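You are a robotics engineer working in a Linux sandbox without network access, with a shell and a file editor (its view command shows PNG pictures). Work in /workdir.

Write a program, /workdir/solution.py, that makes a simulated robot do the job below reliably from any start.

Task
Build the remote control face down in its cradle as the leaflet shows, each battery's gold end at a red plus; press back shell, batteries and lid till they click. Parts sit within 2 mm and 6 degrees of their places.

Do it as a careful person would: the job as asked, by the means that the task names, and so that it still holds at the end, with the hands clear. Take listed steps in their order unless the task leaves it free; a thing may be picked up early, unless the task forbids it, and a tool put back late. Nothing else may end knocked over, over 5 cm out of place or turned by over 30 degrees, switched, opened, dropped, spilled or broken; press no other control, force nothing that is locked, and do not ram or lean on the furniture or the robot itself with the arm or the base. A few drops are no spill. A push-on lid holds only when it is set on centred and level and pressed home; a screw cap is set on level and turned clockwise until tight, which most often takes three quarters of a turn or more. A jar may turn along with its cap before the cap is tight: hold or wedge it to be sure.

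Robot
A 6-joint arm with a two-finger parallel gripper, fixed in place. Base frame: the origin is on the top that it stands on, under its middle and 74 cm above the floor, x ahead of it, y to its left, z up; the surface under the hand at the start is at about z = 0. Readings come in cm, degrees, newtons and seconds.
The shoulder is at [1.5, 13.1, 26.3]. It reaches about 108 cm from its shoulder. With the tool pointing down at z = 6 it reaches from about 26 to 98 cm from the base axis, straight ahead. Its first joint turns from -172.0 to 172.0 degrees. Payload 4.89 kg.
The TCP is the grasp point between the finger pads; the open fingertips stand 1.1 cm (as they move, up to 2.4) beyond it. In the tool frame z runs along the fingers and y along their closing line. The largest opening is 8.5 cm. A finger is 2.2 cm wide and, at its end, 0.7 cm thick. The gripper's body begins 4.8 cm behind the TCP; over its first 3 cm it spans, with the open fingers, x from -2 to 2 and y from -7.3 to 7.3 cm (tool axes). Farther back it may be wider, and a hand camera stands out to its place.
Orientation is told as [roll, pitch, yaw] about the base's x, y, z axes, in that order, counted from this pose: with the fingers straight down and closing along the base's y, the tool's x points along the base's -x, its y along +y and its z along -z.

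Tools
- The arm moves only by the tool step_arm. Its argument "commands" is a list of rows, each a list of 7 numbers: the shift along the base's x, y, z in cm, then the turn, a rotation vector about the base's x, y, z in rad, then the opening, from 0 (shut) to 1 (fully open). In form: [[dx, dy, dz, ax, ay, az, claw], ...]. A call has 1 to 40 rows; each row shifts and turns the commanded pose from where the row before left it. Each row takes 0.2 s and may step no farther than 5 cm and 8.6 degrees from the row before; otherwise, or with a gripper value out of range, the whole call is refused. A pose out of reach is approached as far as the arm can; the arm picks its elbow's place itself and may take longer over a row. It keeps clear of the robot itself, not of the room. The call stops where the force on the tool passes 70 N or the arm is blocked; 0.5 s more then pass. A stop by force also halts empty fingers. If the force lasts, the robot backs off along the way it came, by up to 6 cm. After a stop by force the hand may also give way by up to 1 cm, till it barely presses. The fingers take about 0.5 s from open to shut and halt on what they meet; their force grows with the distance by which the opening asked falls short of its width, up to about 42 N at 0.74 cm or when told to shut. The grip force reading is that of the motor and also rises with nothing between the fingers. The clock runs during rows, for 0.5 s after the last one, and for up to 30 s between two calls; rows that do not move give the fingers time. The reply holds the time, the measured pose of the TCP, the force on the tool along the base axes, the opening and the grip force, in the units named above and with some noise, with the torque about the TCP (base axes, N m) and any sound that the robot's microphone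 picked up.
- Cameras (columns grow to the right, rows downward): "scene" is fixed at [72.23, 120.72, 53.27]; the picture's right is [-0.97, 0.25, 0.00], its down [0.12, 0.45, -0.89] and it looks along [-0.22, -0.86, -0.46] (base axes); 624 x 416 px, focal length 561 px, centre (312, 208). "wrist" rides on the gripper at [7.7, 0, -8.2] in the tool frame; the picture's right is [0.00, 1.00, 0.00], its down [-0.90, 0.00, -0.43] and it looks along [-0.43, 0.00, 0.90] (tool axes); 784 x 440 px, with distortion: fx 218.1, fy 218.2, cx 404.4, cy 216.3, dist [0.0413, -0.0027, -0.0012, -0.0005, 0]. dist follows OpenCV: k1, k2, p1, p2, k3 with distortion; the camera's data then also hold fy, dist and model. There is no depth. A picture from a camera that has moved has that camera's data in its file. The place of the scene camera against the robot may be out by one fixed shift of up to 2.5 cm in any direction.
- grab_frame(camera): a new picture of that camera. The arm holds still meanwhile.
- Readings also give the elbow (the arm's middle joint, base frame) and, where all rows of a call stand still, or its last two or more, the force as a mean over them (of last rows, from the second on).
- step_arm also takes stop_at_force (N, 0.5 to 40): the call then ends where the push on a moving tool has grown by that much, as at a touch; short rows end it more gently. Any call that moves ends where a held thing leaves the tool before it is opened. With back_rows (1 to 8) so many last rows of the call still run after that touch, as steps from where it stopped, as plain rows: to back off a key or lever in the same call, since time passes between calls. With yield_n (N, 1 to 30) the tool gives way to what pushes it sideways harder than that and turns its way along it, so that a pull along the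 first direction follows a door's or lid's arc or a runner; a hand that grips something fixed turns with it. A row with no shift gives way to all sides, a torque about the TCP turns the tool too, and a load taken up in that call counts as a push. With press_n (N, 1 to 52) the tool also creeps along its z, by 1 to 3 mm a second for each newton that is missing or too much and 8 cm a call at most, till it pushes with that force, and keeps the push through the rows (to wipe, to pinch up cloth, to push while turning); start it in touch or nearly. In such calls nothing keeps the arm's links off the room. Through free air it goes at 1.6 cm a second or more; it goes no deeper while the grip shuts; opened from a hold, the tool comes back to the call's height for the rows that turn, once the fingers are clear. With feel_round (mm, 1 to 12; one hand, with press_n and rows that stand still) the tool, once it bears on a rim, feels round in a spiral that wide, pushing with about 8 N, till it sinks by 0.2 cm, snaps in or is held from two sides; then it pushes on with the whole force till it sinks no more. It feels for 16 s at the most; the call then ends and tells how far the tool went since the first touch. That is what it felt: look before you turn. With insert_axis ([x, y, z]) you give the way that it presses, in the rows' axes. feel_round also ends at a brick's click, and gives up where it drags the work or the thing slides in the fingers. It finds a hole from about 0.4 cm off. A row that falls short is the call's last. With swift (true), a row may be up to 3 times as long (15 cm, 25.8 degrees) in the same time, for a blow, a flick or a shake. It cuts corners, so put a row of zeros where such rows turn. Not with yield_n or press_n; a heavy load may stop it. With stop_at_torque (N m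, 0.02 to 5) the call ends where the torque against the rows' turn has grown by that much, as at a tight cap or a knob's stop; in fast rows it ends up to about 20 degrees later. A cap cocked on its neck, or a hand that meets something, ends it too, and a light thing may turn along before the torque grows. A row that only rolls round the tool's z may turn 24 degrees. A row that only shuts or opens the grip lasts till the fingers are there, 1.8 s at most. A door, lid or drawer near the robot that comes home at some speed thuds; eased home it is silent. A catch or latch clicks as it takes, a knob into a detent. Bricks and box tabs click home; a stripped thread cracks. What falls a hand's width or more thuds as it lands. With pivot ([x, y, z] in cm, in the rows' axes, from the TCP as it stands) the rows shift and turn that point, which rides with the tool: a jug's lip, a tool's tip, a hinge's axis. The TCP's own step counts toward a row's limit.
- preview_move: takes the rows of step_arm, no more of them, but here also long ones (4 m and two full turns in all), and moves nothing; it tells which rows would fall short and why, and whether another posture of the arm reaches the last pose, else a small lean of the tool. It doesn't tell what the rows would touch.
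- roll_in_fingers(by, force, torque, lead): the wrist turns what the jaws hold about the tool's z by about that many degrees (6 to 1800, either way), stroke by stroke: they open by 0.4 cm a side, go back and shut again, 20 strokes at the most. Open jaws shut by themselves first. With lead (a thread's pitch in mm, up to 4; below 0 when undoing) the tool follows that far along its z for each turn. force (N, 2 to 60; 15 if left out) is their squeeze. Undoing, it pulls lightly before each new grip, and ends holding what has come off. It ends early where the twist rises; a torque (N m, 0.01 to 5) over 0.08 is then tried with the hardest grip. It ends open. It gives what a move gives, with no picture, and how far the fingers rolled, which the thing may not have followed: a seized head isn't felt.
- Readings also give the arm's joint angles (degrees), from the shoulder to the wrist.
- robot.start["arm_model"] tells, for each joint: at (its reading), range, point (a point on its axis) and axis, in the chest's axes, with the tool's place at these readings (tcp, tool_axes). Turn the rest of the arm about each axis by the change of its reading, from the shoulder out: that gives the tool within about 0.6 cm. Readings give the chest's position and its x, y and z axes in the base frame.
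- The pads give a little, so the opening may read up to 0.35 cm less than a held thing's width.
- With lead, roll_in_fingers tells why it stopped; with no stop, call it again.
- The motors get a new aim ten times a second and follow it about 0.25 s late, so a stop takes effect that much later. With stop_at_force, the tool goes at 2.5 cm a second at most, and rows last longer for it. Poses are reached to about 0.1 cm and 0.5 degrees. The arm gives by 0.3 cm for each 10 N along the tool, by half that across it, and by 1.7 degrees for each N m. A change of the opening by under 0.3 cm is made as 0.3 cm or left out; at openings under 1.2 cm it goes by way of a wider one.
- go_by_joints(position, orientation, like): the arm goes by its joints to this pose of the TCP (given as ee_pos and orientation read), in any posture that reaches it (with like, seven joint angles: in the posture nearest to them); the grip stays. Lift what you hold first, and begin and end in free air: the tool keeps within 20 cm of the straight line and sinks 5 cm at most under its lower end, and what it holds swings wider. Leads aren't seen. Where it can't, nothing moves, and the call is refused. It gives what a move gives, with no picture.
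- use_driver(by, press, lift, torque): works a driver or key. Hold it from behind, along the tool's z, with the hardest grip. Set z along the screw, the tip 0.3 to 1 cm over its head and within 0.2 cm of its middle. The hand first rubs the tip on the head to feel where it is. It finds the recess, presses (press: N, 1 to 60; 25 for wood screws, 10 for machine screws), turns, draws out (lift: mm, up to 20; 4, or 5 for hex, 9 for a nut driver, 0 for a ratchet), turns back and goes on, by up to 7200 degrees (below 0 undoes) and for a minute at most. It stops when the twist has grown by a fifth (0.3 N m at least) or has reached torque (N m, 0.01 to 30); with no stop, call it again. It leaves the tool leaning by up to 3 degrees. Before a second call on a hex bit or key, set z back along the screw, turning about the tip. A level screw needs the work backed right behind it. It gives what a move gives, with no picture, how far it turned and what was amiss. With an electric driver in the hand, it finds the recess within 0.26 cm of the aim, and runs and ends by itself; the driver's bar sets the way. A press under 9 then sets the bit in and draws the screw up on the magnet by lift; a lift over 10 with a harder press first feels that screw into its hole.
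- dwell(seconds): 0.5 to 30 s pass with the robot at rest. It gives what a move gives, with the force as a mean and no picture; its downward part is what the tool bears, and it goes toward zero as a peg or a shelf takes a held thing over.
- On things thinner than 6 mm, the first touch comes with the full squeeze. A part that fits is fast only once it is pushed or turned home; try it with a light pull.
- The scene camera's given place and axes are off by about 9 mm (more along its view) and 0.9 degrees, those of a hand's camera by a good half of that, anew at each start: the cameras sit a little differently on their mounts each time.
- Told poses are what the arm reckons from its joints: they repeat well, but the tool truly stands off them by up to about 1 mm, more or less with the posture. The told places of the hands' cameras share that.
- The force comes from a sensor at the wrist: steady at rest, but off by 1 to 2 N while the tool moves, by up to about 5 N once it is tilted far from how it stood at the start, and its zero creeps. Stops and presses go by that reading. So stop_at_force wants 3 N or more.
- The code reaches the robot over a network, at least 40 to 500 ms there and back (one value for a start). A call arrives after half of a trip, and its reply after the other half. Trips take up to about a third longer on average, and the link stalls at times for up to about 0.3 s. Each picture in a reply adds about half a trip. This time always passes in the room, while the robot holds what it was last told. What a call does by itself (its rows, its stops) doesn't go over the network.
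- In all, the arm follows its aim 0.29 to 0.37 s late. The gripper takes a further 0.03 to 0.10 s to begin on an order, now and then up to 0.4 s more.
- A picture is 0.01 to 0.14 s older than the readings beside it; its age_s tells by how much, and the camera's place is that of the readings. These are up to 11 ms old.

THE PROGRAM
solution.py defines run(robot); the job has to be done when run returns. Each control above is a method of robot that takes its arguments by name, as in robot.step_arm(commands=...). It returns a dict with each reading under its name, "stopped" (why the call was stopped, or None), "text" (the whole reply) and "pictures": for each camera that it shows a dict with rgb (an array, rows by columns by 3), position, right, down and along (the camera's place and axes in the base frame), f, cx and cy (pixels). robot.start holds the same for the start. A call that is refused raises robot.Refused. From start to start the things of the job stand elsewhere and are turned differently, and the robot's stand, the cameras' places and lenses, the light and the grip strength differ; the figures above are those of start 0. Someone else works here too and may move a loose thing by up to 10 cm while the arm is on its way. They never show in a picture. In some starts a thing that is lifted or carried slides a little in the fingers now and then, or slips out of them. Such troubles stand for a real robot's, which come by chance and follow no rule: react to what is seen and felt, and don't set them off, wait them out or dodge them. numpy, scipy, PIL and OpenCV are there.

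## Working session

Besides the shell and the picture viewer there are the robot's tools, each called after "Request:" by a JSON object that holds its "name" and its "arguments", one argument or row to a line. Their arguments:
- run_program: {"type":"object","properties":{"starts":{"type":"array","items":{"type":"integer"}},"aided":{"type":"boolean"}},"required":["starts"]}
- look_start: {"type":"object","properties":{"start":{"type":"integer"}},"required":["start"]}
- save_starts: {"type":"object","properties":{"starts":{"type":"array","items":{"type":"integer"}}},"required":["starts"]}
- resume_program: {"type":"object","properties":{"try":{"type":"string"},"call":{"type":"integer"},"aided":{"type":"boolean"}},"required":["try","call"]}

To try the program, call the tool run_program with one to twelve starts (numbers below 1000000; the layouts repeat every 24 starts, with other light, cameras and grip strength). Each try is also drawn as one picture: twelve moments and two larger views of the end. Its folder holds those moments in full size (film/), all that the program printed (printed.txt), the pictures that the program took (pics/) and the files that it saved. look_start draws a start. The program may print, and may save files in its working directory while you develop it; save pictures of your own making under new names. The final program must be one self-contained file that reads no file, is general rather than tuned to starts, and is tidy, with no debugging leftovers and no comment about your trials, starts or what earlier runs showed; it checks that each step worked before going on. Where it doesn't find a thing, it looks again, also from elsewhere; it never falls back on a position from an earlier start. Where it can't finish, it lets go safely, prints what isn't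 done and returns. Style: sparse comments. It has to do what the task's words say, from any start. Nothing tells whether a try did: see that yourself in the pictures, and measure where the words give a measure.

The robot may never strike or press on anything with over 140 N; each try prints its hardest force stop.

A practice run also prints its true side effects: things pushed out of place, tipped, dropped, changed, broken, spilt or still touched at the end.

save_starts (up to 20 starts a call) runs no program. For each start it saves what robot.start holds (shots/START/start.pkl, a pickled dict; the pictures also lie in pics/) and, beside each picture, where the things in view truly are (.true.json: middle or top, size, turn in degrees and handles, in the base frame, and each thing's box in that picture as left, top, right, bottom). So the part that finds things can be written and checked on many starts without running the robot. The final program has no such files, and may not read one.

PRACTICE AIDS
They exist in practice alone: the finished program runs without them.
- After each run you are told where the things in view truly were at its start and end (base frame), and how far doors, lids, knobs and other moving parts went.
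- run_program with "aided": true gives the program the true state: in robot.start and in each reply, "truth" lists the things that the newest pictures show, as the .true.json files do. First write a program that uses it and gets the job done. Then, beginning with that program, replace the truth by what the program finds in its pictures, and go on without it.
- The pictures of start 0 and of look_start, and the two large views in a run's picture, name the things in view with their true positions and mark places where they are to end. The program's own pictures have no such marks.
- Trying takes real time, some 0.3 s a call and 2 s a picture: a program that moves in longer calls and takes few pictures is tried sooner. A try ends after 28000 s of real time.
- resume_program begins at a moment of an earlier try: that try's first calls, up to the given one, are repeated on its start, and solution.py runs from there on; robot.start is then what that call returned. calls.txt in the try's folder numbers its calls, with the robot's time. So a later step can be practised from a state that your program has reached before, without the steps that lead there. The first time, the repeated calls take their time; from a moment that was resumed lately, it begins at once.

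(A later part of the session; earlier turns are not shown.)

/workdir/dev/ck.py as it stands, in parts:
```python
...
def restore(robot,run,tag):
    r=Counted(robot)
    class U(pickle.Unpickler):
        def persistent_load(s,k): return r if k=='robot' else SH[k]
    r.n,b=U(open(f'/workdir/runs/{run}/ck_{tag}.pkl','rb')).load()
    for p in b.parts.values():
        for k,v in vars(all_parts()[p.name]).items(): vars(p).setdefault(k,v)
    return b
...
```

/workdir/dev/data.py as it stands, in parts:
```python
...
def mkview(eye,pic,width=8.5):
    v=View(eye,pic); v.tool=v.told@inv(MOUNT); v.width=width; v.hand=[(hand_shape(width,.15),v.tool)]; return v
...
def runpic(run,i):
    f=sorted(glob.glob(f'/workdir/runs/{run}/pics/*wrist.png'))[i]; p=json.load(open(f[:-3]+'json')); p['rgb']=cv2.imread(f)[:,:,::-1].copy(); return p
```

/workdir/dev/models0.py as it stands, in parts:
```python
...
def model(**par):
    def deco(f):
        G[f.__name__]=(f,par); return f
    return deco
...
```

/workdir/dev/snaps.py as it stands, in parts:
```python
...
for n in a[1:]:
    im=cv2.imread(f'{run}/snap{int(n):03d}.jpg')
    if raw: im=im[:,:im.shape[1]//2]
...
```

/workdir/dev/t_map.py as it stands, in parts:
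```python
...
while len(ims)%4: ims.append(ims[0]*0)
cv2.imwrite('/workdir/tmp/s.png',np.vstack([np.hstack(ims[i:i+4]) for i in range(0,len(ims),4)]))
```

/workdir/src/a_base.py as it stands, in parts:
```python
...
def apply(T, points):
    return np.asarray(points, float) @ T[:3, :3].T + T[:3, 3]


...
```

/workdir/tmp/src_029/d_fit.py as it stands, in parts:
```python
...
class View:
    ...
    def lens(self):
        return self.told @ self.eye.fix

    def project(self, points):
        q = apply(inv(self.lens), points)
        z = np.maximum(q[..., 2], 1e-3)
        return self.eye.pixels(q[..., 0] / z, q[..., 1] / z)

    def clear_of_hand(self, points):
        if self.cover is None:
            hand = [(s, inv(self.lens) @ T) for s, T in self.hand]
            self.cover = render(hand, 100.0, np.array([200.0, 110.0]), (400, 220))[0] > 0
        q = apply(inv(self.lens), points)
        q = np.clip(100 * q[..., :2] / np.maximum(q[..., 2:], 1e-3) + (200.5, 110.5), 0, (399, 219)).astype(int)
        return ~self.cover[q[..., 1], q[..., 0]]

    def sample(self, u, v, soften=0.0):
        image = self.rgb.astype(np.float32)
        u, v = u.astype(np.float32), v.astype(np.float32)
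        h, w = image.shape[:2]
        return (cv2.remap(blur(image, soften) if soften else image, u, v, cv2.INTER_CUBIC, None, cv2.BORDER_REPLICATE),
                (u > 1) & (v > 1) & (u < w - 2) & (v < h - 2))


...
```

Request:
{"name": "run_program", "arguments": {
  "starts": [54,55,56,57,58,59],
  "aided": true
}}

```text
start 54: the program ran to its end; ended at 1015 s after 616 calls; force stops 0; side effects: none; picture: runs/035_start54/film.png
truly, at the start (base frame, cm): front shell middle [79.4, 51.9, 2.2], turned -159.0 degrees; display frame middle [75.2, 35.1, 1.7], turned -138.0 degrees; display middle [69.9, 40.4, 1.7], turned -133.0 degrees; key mat middle [23.4, 26.1, 0.4], turned 71.0 degrees; temperature rocker middle [51.6, 38.9, 0.4], turned -84.0 degrees; power key middle [54.2, 54.2, 0.4], turned 20.0 degrees; infrared window middle [39.1, 30.4, 0.6], turned -89.0 degrees; circuit board middle [49.7, 13.0, 2.1], turned -137.0 degrees; back shell middle [84.7, 45.8, 0.8], turned -126.0 degrees; black battery middle [39.2, 8.9, 1.3], turned 141.0 degrees; black battery middle [35.3, 1.0, 0.5], turned -124.0 degrees; battery lid middle [44.5, 3.9, 1.7], turned -135.0 degrees; remote control leaflet middle [64.2, -2.5, 13.3], turned -127.0 degrees; parts board middle [43.9, 11.5, 0.8], turned -135.0 degrees; clogged filter middle [29.3, -1.7, 0.8], turned -45.0 degrees; black thumb nut middle [19.4, -9.5, 5.0], turned -135.0 degrees
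truly, at the end (base frame, cm): front shell middle [55.8, 23.4, 2.2], turned -135.0 degrees; back shell middle [55.8, 23.4, 3.0], turned -135.0 degrees; battery lid middle [52.6, 26.6, 3.7], turned -134.0 degrees; parts board middle [43.9, 11.5, 0.8], turned -135.0 degrees; parts board middle [67.7, 35.3, 0.8], turned -135.0 degrees; remote control leaflet middle [64.2, -2.5, 13.3], turned -127.0 degrees; clogged filter middle [29.3, -1.7, 0.8], turned -45.0 degrees

start 55: the simulator could not run this start; take another

start 56: the program ran to its end; ended at 518 s after 328 calls; force stops 0; side effects: none; picture: runs/035_start56/film.png
truly, at the start (base frame, cm): front shell middle [81.3, 43.3, 2.2], turned -111.0 degrees; display frame middle [71.3, 38.3, 1.7], turned -133.0 degrees; display middle [65.5, 43.2, 1.7], turned -128.0 degrees; key mat middle [28.8, 25.9, 0.4], turned 121.0 degrees; temperature rocker middle [43.4, 37.5, 0.4], turned 75.0 degrees; power key middle [56.9, 31.8, 1.2], turned 51.0 degrees; infrared window middle [33.9, 1.7, 0.6], turned 86.0 degrees; circuit board middle [44.6, 18.4, 2.1], turned -136.0 degrees; back shell middle [80.1, 48.5, 0.8], turned -150.0 degrees; black battery middle [36.2, 15.5, 1.5], turned -134.0 degrees; black battery middle [17.2, 21.7, 0.5], turned 91.0 degrees; battery lid middle [39.5, 9.2, 1.7], turned -134.0 degrees; parts board middle [38.9, 16.8, 0.8], turned -134.0 degrees
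truly, at the end (base frame, cm): front shell middle [52.3, 27.0, 2.2], turned -135.0 degrees; display frame middle [55.8, 23.4, 2.0], turned -135.0 degrees; display middle [55.8, 23.4, 2.1], turned -134.0 degrees; key mat middle [43.6, 23.8, 1.7], turned 80.0 degrees; temperature rocker middle [54.2, 27.5, 1.8], turned 45.0 degrees; power key middle [52.4, 24.4, 1.8], turned 47.0 degrees; infrared window middle [33.9, 1.7, 0.6], turned 86.0 degrees; circuit board middle [44.6, 18.4, 2.1], turned -135.0 degrees; back shell middle [80.1, 48.5, 0.8], turned -150.0 degrees; black battery middle [36.2, 15.5, 1.5], turned -134.0 degrees; black battery middle [17.2, 21.7, 0.5], turned 91.0 degrees; battery lid middle [39.5, 9.2, 1.7], turned -134.0 degrees; parts board middle [38.9, 16.8, 0.8], turned -134.0 degrees; clogged filter middle [25.7, 1.8, 0.8], turned -45.0 degrees; black thumb nut middle [15.8, -5.9, 5.0], turned -135.0 degrees
Stopped: the key mat is not to be found. Not built in: circuit board, battery lid, back shell, key mat, infrared window, first battery, second battery.

start 57: the program ran to its end; ended at 1203 s after 770 calls; force stops 0; side effects: none; picture: runs/035_start57/film.png
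truly, at the start (base frame, cm): front shell middle [52.2, 42.3, 1.5], turned -116.0 degrees; display frame middle [72.2, 36.6, 1.7], turned -143.0 degrees; display middle [67.4, 42.3, 1.7], turned -138.0 degrees; key mat middle [36.3, 30.9, 0.4], turned -28.0 degrees; temperature rocker middle [64.5, 5.3, 0.4], turned 159.0 degrees; power key middle [52.9, 37.4, 1.2], turned 89.0 degrees; infrared window middle [34.3, 1.9, 0.6], turned 111.0 degrees; circuit board middle [53.2, 9.5, 2.1], turned -137.0 degrees; back shell middle [82.2, 50.7, 0.8], turned 44.0 degrees; black battery middle [57.2, -1.3, 0.5], turned 103.0 degrees; black battery middle [41.6, -5.7, 0.5], turned -115.0 degrees; battery lid middle [48.0, 0.3, 1.7], turned -135.0 degrees; remote control leaflet middle [81.7, 1.3, 13.3], turned -138.0 degrees; parts board middle [47.4, 8.0, 0.8], turned -135.0 degrees; clogged filter middle [32.8, -5.2, 0.8], turned -45.0 degrees; parts board middle [64.7, 37.5, 0.8], turned -140.0 degrees
truly, at the end (base frame, cm): front shell middle [59.4, 19.9, 2.2], turned -135.0 degrees; back shell middle [59.4, 19.9, 3.0], turned -135.0 degrees; battery lid middle [56.2, 23.0, 3.7], turned -135.0 degrees; parts board middle [64.7, 37.5, 0.8], turned -140.0 degrees; parts board middle [47.4, 8.0, 0.8], turned -135.0 degrees; remote control leaflet middle [81.7, 1.3, 13.3], turned -138.0 degrees; clogged filter middle [32.8, -5.2, 0.8], turned -45.0 degrees

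start 58: the program ran to its end; ended at 915 s after 613 calls; force stops 0; side effects: none; picture: runs/035_start58/film.png
truly, at the start (base frame, cm): front shell middle [71.3, 51.1, 2.2], turned 154.0 degrees; display frame middle [70.8, 31.8, 1.7], turned -147.0 degrees; display middle [66.4, 37.9, 1.7], turned -142.0 degrees; key mat middle [36.1, 15.1, 1.2], turned -17.0 degrees; temperature rocker middle [62.4, 14.1, 0.4], turned -49.0 degrees; power key middle [62.3, 31.7, 1.2], turned -57.0 degrees; infrared window middle [30.6, 22.2, 0.6], turned -174.0 degrees; circuit board middle [46.1, 9.5, 2.1], turned -137.0 degrees; back shell middle [75.4, 48.5, 0.8], turned -115.0 degrees; black battery middle [37.7, 6.7, 1.5], turned -135.0 degrees; black battery middle [54.8, -11.4, 0.5], turned 85.0 degrees; battery lid middle [40.9, 0.3, 1.7], turned -135.0 degrees
truly, at the end (base frame, cm): front shell middle [52.3, 19.9, 2.2], turned -135.0 degrees; back shell middle [52.3, 19.9, 3.0], turned -135.0 degrees; battery lid middle [49.1, 23.0, 3.7], turned -135.0 degrees; parts board middle [40.4, 8.0, 0.8], turned -135.0 degrees; parts board middle [63.3, 33.2, 0.8], turned -144.0 degrees; remote control leaflet middle [78.4, 7.3, 13.3], turned -133.0 degrees; clogged filter middle [25.7, -5.2, 0.8], turned -45.0 degrees

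start 59: the program ran to its end; ended at 683 s after 426 calls; force stops 0; side effects: none; picture: runs/035_start59/film.png
truly, at the start (base frame, cm): front shell middle [75.4, 54.1, 2.2], turned -56.0 degrees; display frame middle [76.4, 32.7, 1.7], turned -135.0 degrees; display middle [70.8, 37.7, 1.7], turned -130.0 degrees; key mat middle [41.9, 17.1, 1.2], turned -136.0 degrees; temperature rocker middle [62.8, 43.6, 0.4], turned 136.0 degrees; power key middle [84.8, 44.7, 0.4], turned 14.0 degrees; infrared window middle [47.8, -5.6, 0.6], turned -3.0 degrees; circuit board middle [48.7, 10.1, 2.1], turned -138.0 degrees; back shell middle [69.3, 55.6, 0.8], turned -101.0 degrees; black battery middle [44.1, 28.0, 0.5], turned -168.0 degrees; black battery middle [22.8, 17.1, 0.5], turned 149.0 degrees; battery lid middle [43.4, 1.0, 1.7], turned -136.0 degrees; remote control leaflet middle [74.0, -0.7, 13.3], turned -128.0 degrees; parts board middle [42.9, 8.6, 0.8], turned -136.0 degrees; clogged filter middle [29.3, -1.7, 0.8], turned -45.0 degrees; filter cassette leaflet middle [34.1, -38.4, 13.3], turned -135.0 degrees
truly, at the end (base frame, cm): front shell middle [55.8, 23.4, 2.2], turned -135.0 degrees; display frame middle [59.3, 19.9, 2.0], turned -135.0 degrees; display middle [59.3, 19.9, 2.1], turned -135.0 degrees; key mat middle [41.9, 17.1, 1.2], turned -136.0 degrees; temperature rocker middle [31.1, 41.7, 0.4], turned 54.0 degrees; power key middle [84.8, 44.7, 0.4], turned 14.0 degrees; infrared window middle [47.8, -5.6, 0.6], turned -3.0 degrees; circuit board middle [48.7, 10.1, 2.1], turned -138.0 degrees; back shell middle [69.3, 55.6, 0.8], turned -101.0 degrees; black battery middle [44.1, 28.0, 0.5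], turned -168.0 degrees; black battery middle [22.8, 17.1, 0.5], turned 149.0 degrees; battery lid middle [43.4, 1.0, 1.7], turned -136.0 degrees; parts board middle [42.9, 8.6, 0.8], turned -136.0 degrees; parts board middle [68.9, 32.4, 0.8], turned -132.0 degrees
Stopped: the rocker does not go in. Not built in: circuit board, battery lid, back shell, key mat, rocker, power key, infrared window, first battery, second battery.
```

```bash
cd /workdir; dev/S | cut -c1-900
```

```text
54(L6) [back_shell] stuck .51; [battery_lid] END;
56(L8) [key_mat] T: has slipped out; near []; resurvey; resurvey; STOPPED the  is not to be found; END;
57(L9) [front_shell] T: has slipped out; [power_key] shift NONE; shift NONE; near [(51.74 36.55 -.10 y-82.5 t0.0)]; shift NONE; near [(51.82 36.39 -.10 y82.5 t0.0)]; shift NONE; shift NONE; near [(51.77 36.34 -.10 y82.5 t0.0)]; shift NONE; near [(51.81 36.43 -.10 y82.5 t0.0)]; shift NONE; shift; [battery_lid] END;
58(L10) [battery_lid] END;
59(L11) [front_shell] SLID .62 [.02 .36 .16] [-.01 -.01 .30]; [rocker] shift; T: is not held; shift; T:fingers do not get round the ; shift; shift; shift; T: has slipped out; near [(35.49 37.84 -.10 y55.2 t0.0)]; shift; T: is not held; shift; T:fingers do not get round the ; shift; shift; T: has slipped out; near [(31.21 41.60 -.10 y55.2 t0.0)]; shift; T: is not held; shift; T:fingers do not get round the ; shift; STOPPED the  does not go in; END;
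```

```bash
cd /workdir; dev/T 035; dev/L 035_start54 | sed -n '/checkpoint back/,$p' | grep -v "^at grip\|^gripped\|^take\|^hold\|^inspect" | cut -c1-100 | tr '\n' ';'; echo; dev/L 035_start56 | sed -n '/checkpoint key_mat/,$p' | cut -c1-200;  dev/L 035_start57 | sed -n '/checkpoint power/,/checkpoint key/p' | cut -c1-150 | head -24
```

```text
front_shell      n5 touch -.02/.01/.05 -.02/.01/.05 -.03/-.01/.03 | score>0.79 xy [0.01 0.  ] max [0.04 0.02 0.3 ]
display_frame    n5 touch -.03/-.00/.03 | score>0.62 xy [0.02 0.02] max [0.07 0.04 0.5 ]
display          n5 touch -.02/-.00/.02 | score>0.76 xy [-0.01  0.02] max [0.06 0.07 1.6 ]
rocker           n4 touch .00/.01/.02 | score>0.45 xy [-0.02 -0.01] max [0.07 0.04 0.1 ]
power_key        n4 touch -.02/.00/.02 | score>0.50 xy [-0.04  0.01] max [0.06 0.02 1.5 ]
key_mat          n3 touch -.01/.01/.03 | score>0.52 xy [0.03 0.02] max [0.05 0.04 0.2 ]
infrared_window  n3 touch -.02/-.02/-.01 | score>0.62 xy [-0.04 -0.01] max [0.07 0.03 0.4 ]
circuit_board    n3 touch -.02/.01/.02 -.02/-.00/.03 | score>0.74 xy [-0.03  0.02] max [0.06 0.04 0.4 ]
back_shell       n3 touch .12/.13/.14 -.01/.01/.04 | score>0.75 xy [0.   0.04] max [0.08 0.09 0.1 ]
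first_battery    n3 touch .41/.46/.49 -.01/.02/.04 | score>0.55 xy [0.02 0.14] max [0.09 0.21 1.7 ]
second_battery   n3 touch .41/.43/.47 .00/.02/.03 | score>0.50 xy [0.07 0.26] max [0.15 0.3  0.4 ]
battery_lid      n3 touch .14/.15/.16 .02/.02/.03 | score>0.27 xy [0.03 0.07] max [0.04 0.13 0.8 ]
== checkpoint back_shell call 414;!stuck .51;[.00 -.16 -.15] stopped in row 2: it sank and bears agai # 35;put (.06 .11 .43 y-.2 t1.1) .02 [-.20 1.30 1.10];sighted .75 (.08 .09 .00 y0.1 t0.0) # 36;touch .14;press 15 -.05;heard snap;press 30 -.19;touch .04;plus [[-.37 -.02] [.00 -.43]];== checkpoint first_battery call 466;put (.02 -.01 1.10 y-.0 t0.2) 1.11 [-.50 .00 1.30];sighted .55 (-.01 .21 .00 y1.7 t0.0) # 40;touch .47;heard snap;press 15 -.49;touch .03;== checkpoint second_battery call 516;put (.02 -.03 1.18 y-.1 t0.2) 1.16 [.10 -.50 1.50];sighted .50 (.15 .27 .00 y0.3 t0.0) # 44;touch .47;heard snap;press 15 -.51;touch .03;== checkpoint battery_lid call 565;put (.00 .01 .55 y-.2 t0.1) .50 [.50 .20 .20];sighted .28 (.04 .05 .00 y-.3 t0.0) # 48;touch .15;press 15 -.08;heard snap;press 30 -.23;touch .03;END;
== checkpoint key_mat call 269
inspect key mat .72 (28.78 25.86 -.07 y120.7 t0.7) # 21
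take key mat .75 (28.78 25.91 -.07 y120.9 t0.0) .05 .13
ground .00
at grip [.01 .01 .01] None
gripped 5.60 5.60 11.80 [.60 .10 .00]
lost (-10.40 -19.21 5.55 y97.4 t0.4)
!TROUBLE the key mat has slipped out
inspect key mat -.15 (51.21 28.35 .79 y-43.2 t3.5) # 22
!near []
stock [[filter .63] [circuit b .72] [battery l .90] [back shel .81] [key mat None] [infrared  .58] [first bat .50] [second ba .40]]
stock [[filter .78] [circuit b .83] [battery l .85] [back shel .84] [key mat None] [infrared  .56] [first bat .56] [second ba .56]]
!STOPPED the key mat is not to be found
END
== checkpoint power_key call 249
inspect power key .77 (52.88 37.03 .63 y-87.7 t54.4) # 18
shift inf None
drag .82 [(52.64 36.81 4.22 y0.0 t180.0) [-2.90 -.78 .00]]
touch -.24
dragged [-2.82 -.77 -.93] None [-.40 -.50 .20]
inspect power key .81 (51.76 36.58 -.04 y95.2 t1.1) # 19
shift inf None
drag 1.16 [(51.75 36.59 3.18 y0.0 t180.0) [-.78 -2.90 .00]]
touch -.01
dragged [-.79 -2.89 -.59] None [-.40 .50 .60]
inspect power key -.12 (51.94 35.31 -.16 y84.6 t92.1) # 20
!near [(51.74 36.55 -.10 y-82.5 t0.0)]
inspect power key .86 (51.81 36.51 -.03 y-87.2 t1.2) # 21
shift inf None
drag 1.36 [(51.79 36.52 3.18 y0.0 t180.0) [-.78 -2.90 .00]]
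touch .02
dragged [-.75 -2.95 -.38] None [-.50 -.10 .40]
inspect power key -.01 (52.00 35.33 -.51 y84.1 t76.8) # 22
!near [(51.82 36.39 -.10 y82.5 t0.0)]
inspect power key .85 (51.85 36.40 -.03 y89.6 t1.1) # 23
shift inf None
drag .64 [(51.84 36.41 3.19 y0.0 t180.0) [-1.41 -1.41 .00]]
touch -.02
```

View /workdir/runs/035_start54/film.png

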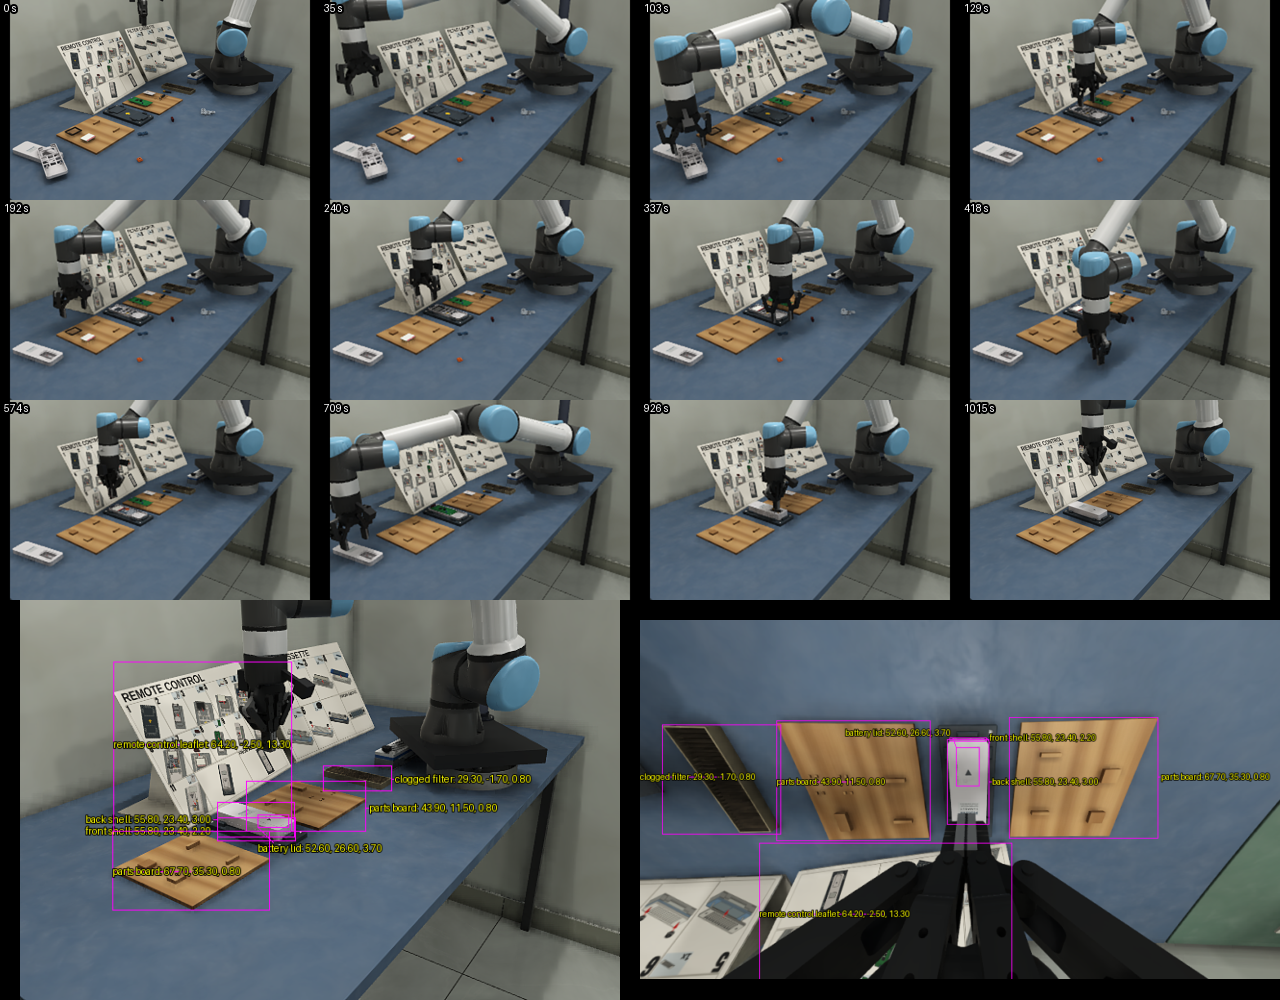

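```bash
cd /workdir; cat > dev/P <<'E'
#!/usr/bin/env python3
"""P run:snap ... -> tmp/s.png (raw+overlay), run may be a start number of the last batch that has it"""
import sys,glob,cv2,numpy as np
ims=[]; W,H=(520,260)
for a in sys.argv[1:]:
    r,ns=a.split(':'); run=sorted(glob.glob(f'/workdir/runs/*{r}'))[-1]
    for n in ns.split(','):
        im=cv2.imread(f'{run}/snap{int(n):03d}.jpg'); im=np.clip(255*(1.15*im/255.)**.75,0,255).astype(np.uint8)
        k=min(W/im.shape[1],H/im.shape[0]); im=cv2.resize(im,None,fx=k,fy=k,interpolation=cv2.INTER_AREA if k<1 else cv2.INTER_CUBIC)[:H,:W]
        o=np.zeros((H,W,3),np.uint8); o[:im.shape[0],:im.shape[1]]=im; cv2.putText(o,r[-3:]+':'+n,(4,16),0,.55,(0,255,255),1,cv2.LINE_AA); ims.append(o)
n=min(3,len(ims))
while len(ims)%n: ims.append(ims[0]*0)
cv2.imwrite('/workdir/tmp/s.png',np.vstack([np.hstack(ims[i:i+n]) for i in range(0,len(ims),n)]))
E
chmod +x dev/P; dev/L 035_start59 | sed -n '/checkpoint rocker/,$p' | cut -c1-170 | head -48; dev/P 57:18,19,21 59:13,14,15,16,17,18
```

```text
== checkpoint rocker call 187
inspect rocker .80 (62.78 43.58 .81 y27.6 t178.9) # 14
shift 16.11 [(62.06 44.22 2.54 y-41.3 t139.1) (42.30 45.46 2.39 y47.1 t130.0) (41.11 44.18 1.45 y47.1 t90.0)]
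take rocker .70 (62.77 43.60 .78 y-41.7 t176.5) .04 2.77
at grip [.02 .09 .00] None
gripped 3.56 3.16 32.00 [.60 -.90 1.00]
!TROUBLE the rocker is not held
inspect rocker .80 (62.84 43.58 .78 y-27.9 t176.9) # 15
shift 15.32 [(64.09 42.40 2.05 y-44.1 t123.1) (39.77 42.74 2.62 y47.1 t150.0) (40.56 43.59 .83 y-132.9 t90.0)]
take rocker .53 (62.97 43.57 .83 y149.3 t174.8) .14 8.35
!TROUBLE the fingers do not get round the rocker
inspect rocker .79 (62.85 43.58 .82 y-32.1 t177.5) # 16
shift 16.10 [(63.47 42.98 2.60 y135.8 t142.5) (42.30 45.46 2.39 y47.1 t130.0) (41.11 44.18 1.45 y47.1 t90.0)]
drag .62 [(62.86 43.57 3.26 y0.0 t180.0) [-1.00 1.73 .00]]
touch -.08
dragged [-.99 1.73 -.23] None [.80 -1.20 .70]
inspect rocker .81 (62.82 43.66 .82 y-41.9 t175.6) # 17
shift 14.33 [(63.79 42.71 2.31 y-44.1 t134.4) (39.72 42.68 2.58 y47.1 t145.0) (40.57 43.59 1.00 y47.1 t95.0)]
take rocker .62 (62.92 43.60 .87 y-43.7 t174.8) .13 9.64
at grip [.04 .02 -.01] None
gripped 3.64 3.70 7.40 [-.50 -2.40 6.80]
inspect rocker .68 (40.59 43.65 .62 y46.8 t80.2) # 18
shift 3.25 [(41.73 44.94 2.67 y49.9 t139.8) (39.99 42.97 2.63 y47.1 t155.0) (40.77 43.81 .20 y47.1 t15.0)]
take rocker .61 (40.67 43.60 .72 y43.7 t80.1) .14 3.69
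at grip [.03 .03 -.02] None
gripped 3.64 3.70 10.30 [.50 .00 -.50]
lost (-3.86 -.26 .91 y3.7 t64.9)
!TROUBLE the rocker has slipped out
inspect rocker -.36 (41.31 43.85 -.23 y30.2 t21.6) # 19
!near [(35.49 37.84 -.10 y55.2 t0.0)]
inspect rocker .81 (35.42 37.93 .80 y143.1 t176.8) # 20
shift 16.01 [(34.77 37.15 2.50 y48.4 t137.7) (42.30 45.46 2.39 y47.1 t130.0) (41.11 44.18 1.45 y47.1 t90.0)]
take rocker .61 (35.46 37.91 .79 y21.4 t178.1) .05 1.85
at grip [.00 .02 .04] None
gripped 3.56 3.16 32.50 [.50 -1.40 1.10]
!TROUBLE the rocker is not held
inspect rocker .81 (35.38 37.97 .82 y119.8 t176.9) # 21
shift 14.27 [(36.48 37.14 2.12 y-38.4 t122.6) (39.57 42.52 2.99 y47.1 t140.0) (40.57 43.60 1.79 y-42.9 t80.0)]
take rocker .66 (35.52 37.94 .84 y13.1 t178.1) .14 4.88
!TROUBLE the fingers do not get round the rocker
inspect rocker .82 (35.20 37.87 .81 y135.1 t176.5) # 22
shift 16.26 [(35.64 38.63 2.58 y-117.4 t142.2) (42.30 45.46 2.39 y47.1 t130.0) (41.11 44.18 1.45 y-132.9 t90.0)]
drag .63 [(35.23 37.87 3.29 y0.0 t180.0) [1.00 -1.73 .00]]
touch -.09
dragged [1.00 -1.75 -.07] None [-.30 .60 4.30]
inspect rocker .81 (35.29 37.82 .78 y130.2 t177.2) # 23
shift 23.34 [(34.95 37.50 2.67 y-49.8 t177.2) (42.06 45.20 2.25 y47.1 t120.0) (41.07 44.14 .95 y-132.9 t120.0)]
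take rocker .62 (35.24 37.72 .92 y-138.9 t173.1) .18 5.34
```

View /workdir/tmp/s.png

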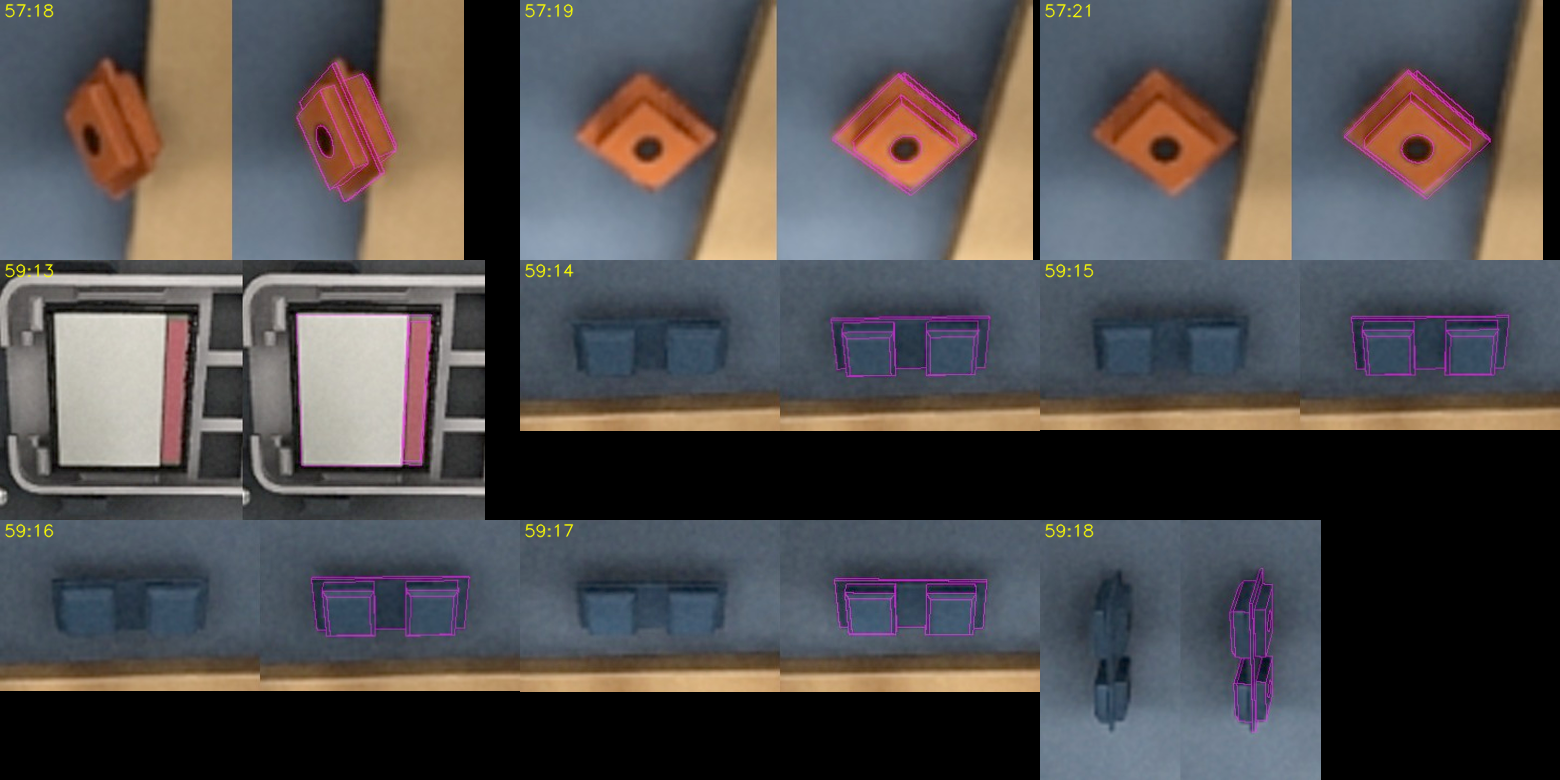

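```bash
cd /workdir; python - <<'E'
import cv2,glob,numpy as np
f=sorted(glob.glob('runs/035_start56/pics/*wrist.png'))
ims=[cv2.imread(f[i]) for i in (-17,-14,-13,-4)]
cv2.imwrite('tmp/s.png',np.vstack([np.hstack(ims[:2]),np.hstack(ims[2:])]))
E
```

```text
(no output)
```

View /workdir/tmp/s.png

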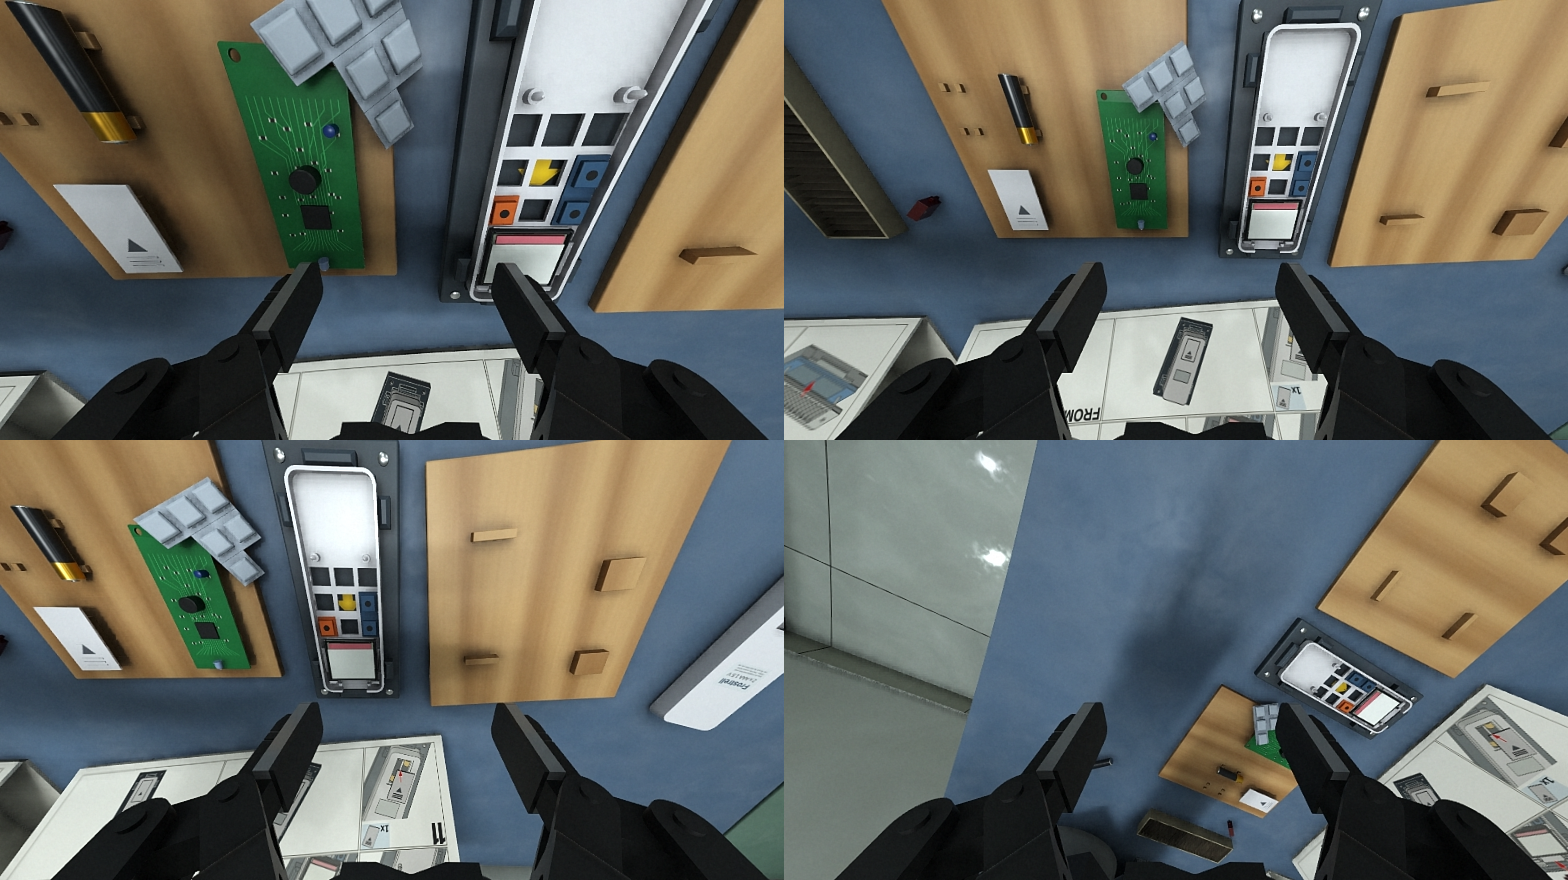

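```bash
cd /workdir/dev; export OMP_NUM_THREADS=1 OPENBLAS_NUM_THREADS=1
python - <<'E'
from data import *
import ck
class F: start=None; Refused=None
ims=[]
for run,tag,k in (('035_start56','key_mat',1),('035_start54','battery_lid',0),('035_start58','battery_lid',0)):
    b=ck.restore(F(),run,tag); n=len(glob.glob(f'/workdir/runs/{run}/pics/*wrist.png'))
    V=[mkview(b.eye,runpic(run,i)) for i in range(n-(16 if k else 4),n)]
    T=b.trays[k]; c=apply(T,(0 if k==0 else -5,3 if k==0 else 1,1.55))
    v=max(V,key=lambda v:(v.lens[2,3]-1.5)/np.linalg.norm(v.lens[:3,3]-c)**2*v.clear_of_hand(c[None])[0]*(abs(v.project(c)[1]-220)<150))
    s=np.arange(-250,251)/25; P=apply(T,np.dstack([*np.meshgrid(s,-s),np.full((501,501),1.55)]))
    im=np.clip(v.sample(*v.project(P))[0][:,:,::-1],0,255).astype(np.uint8).copy()
    for g in range(0,501,25): im[g,::3]=255; im[::3,g]=255
    im[250]=im[:,250]=(0,0,255); ims.append(im)
cv2.imwrite('/workdir/tmp/s.png',np.hstack(ims))
E
```

```text
(no output)
```

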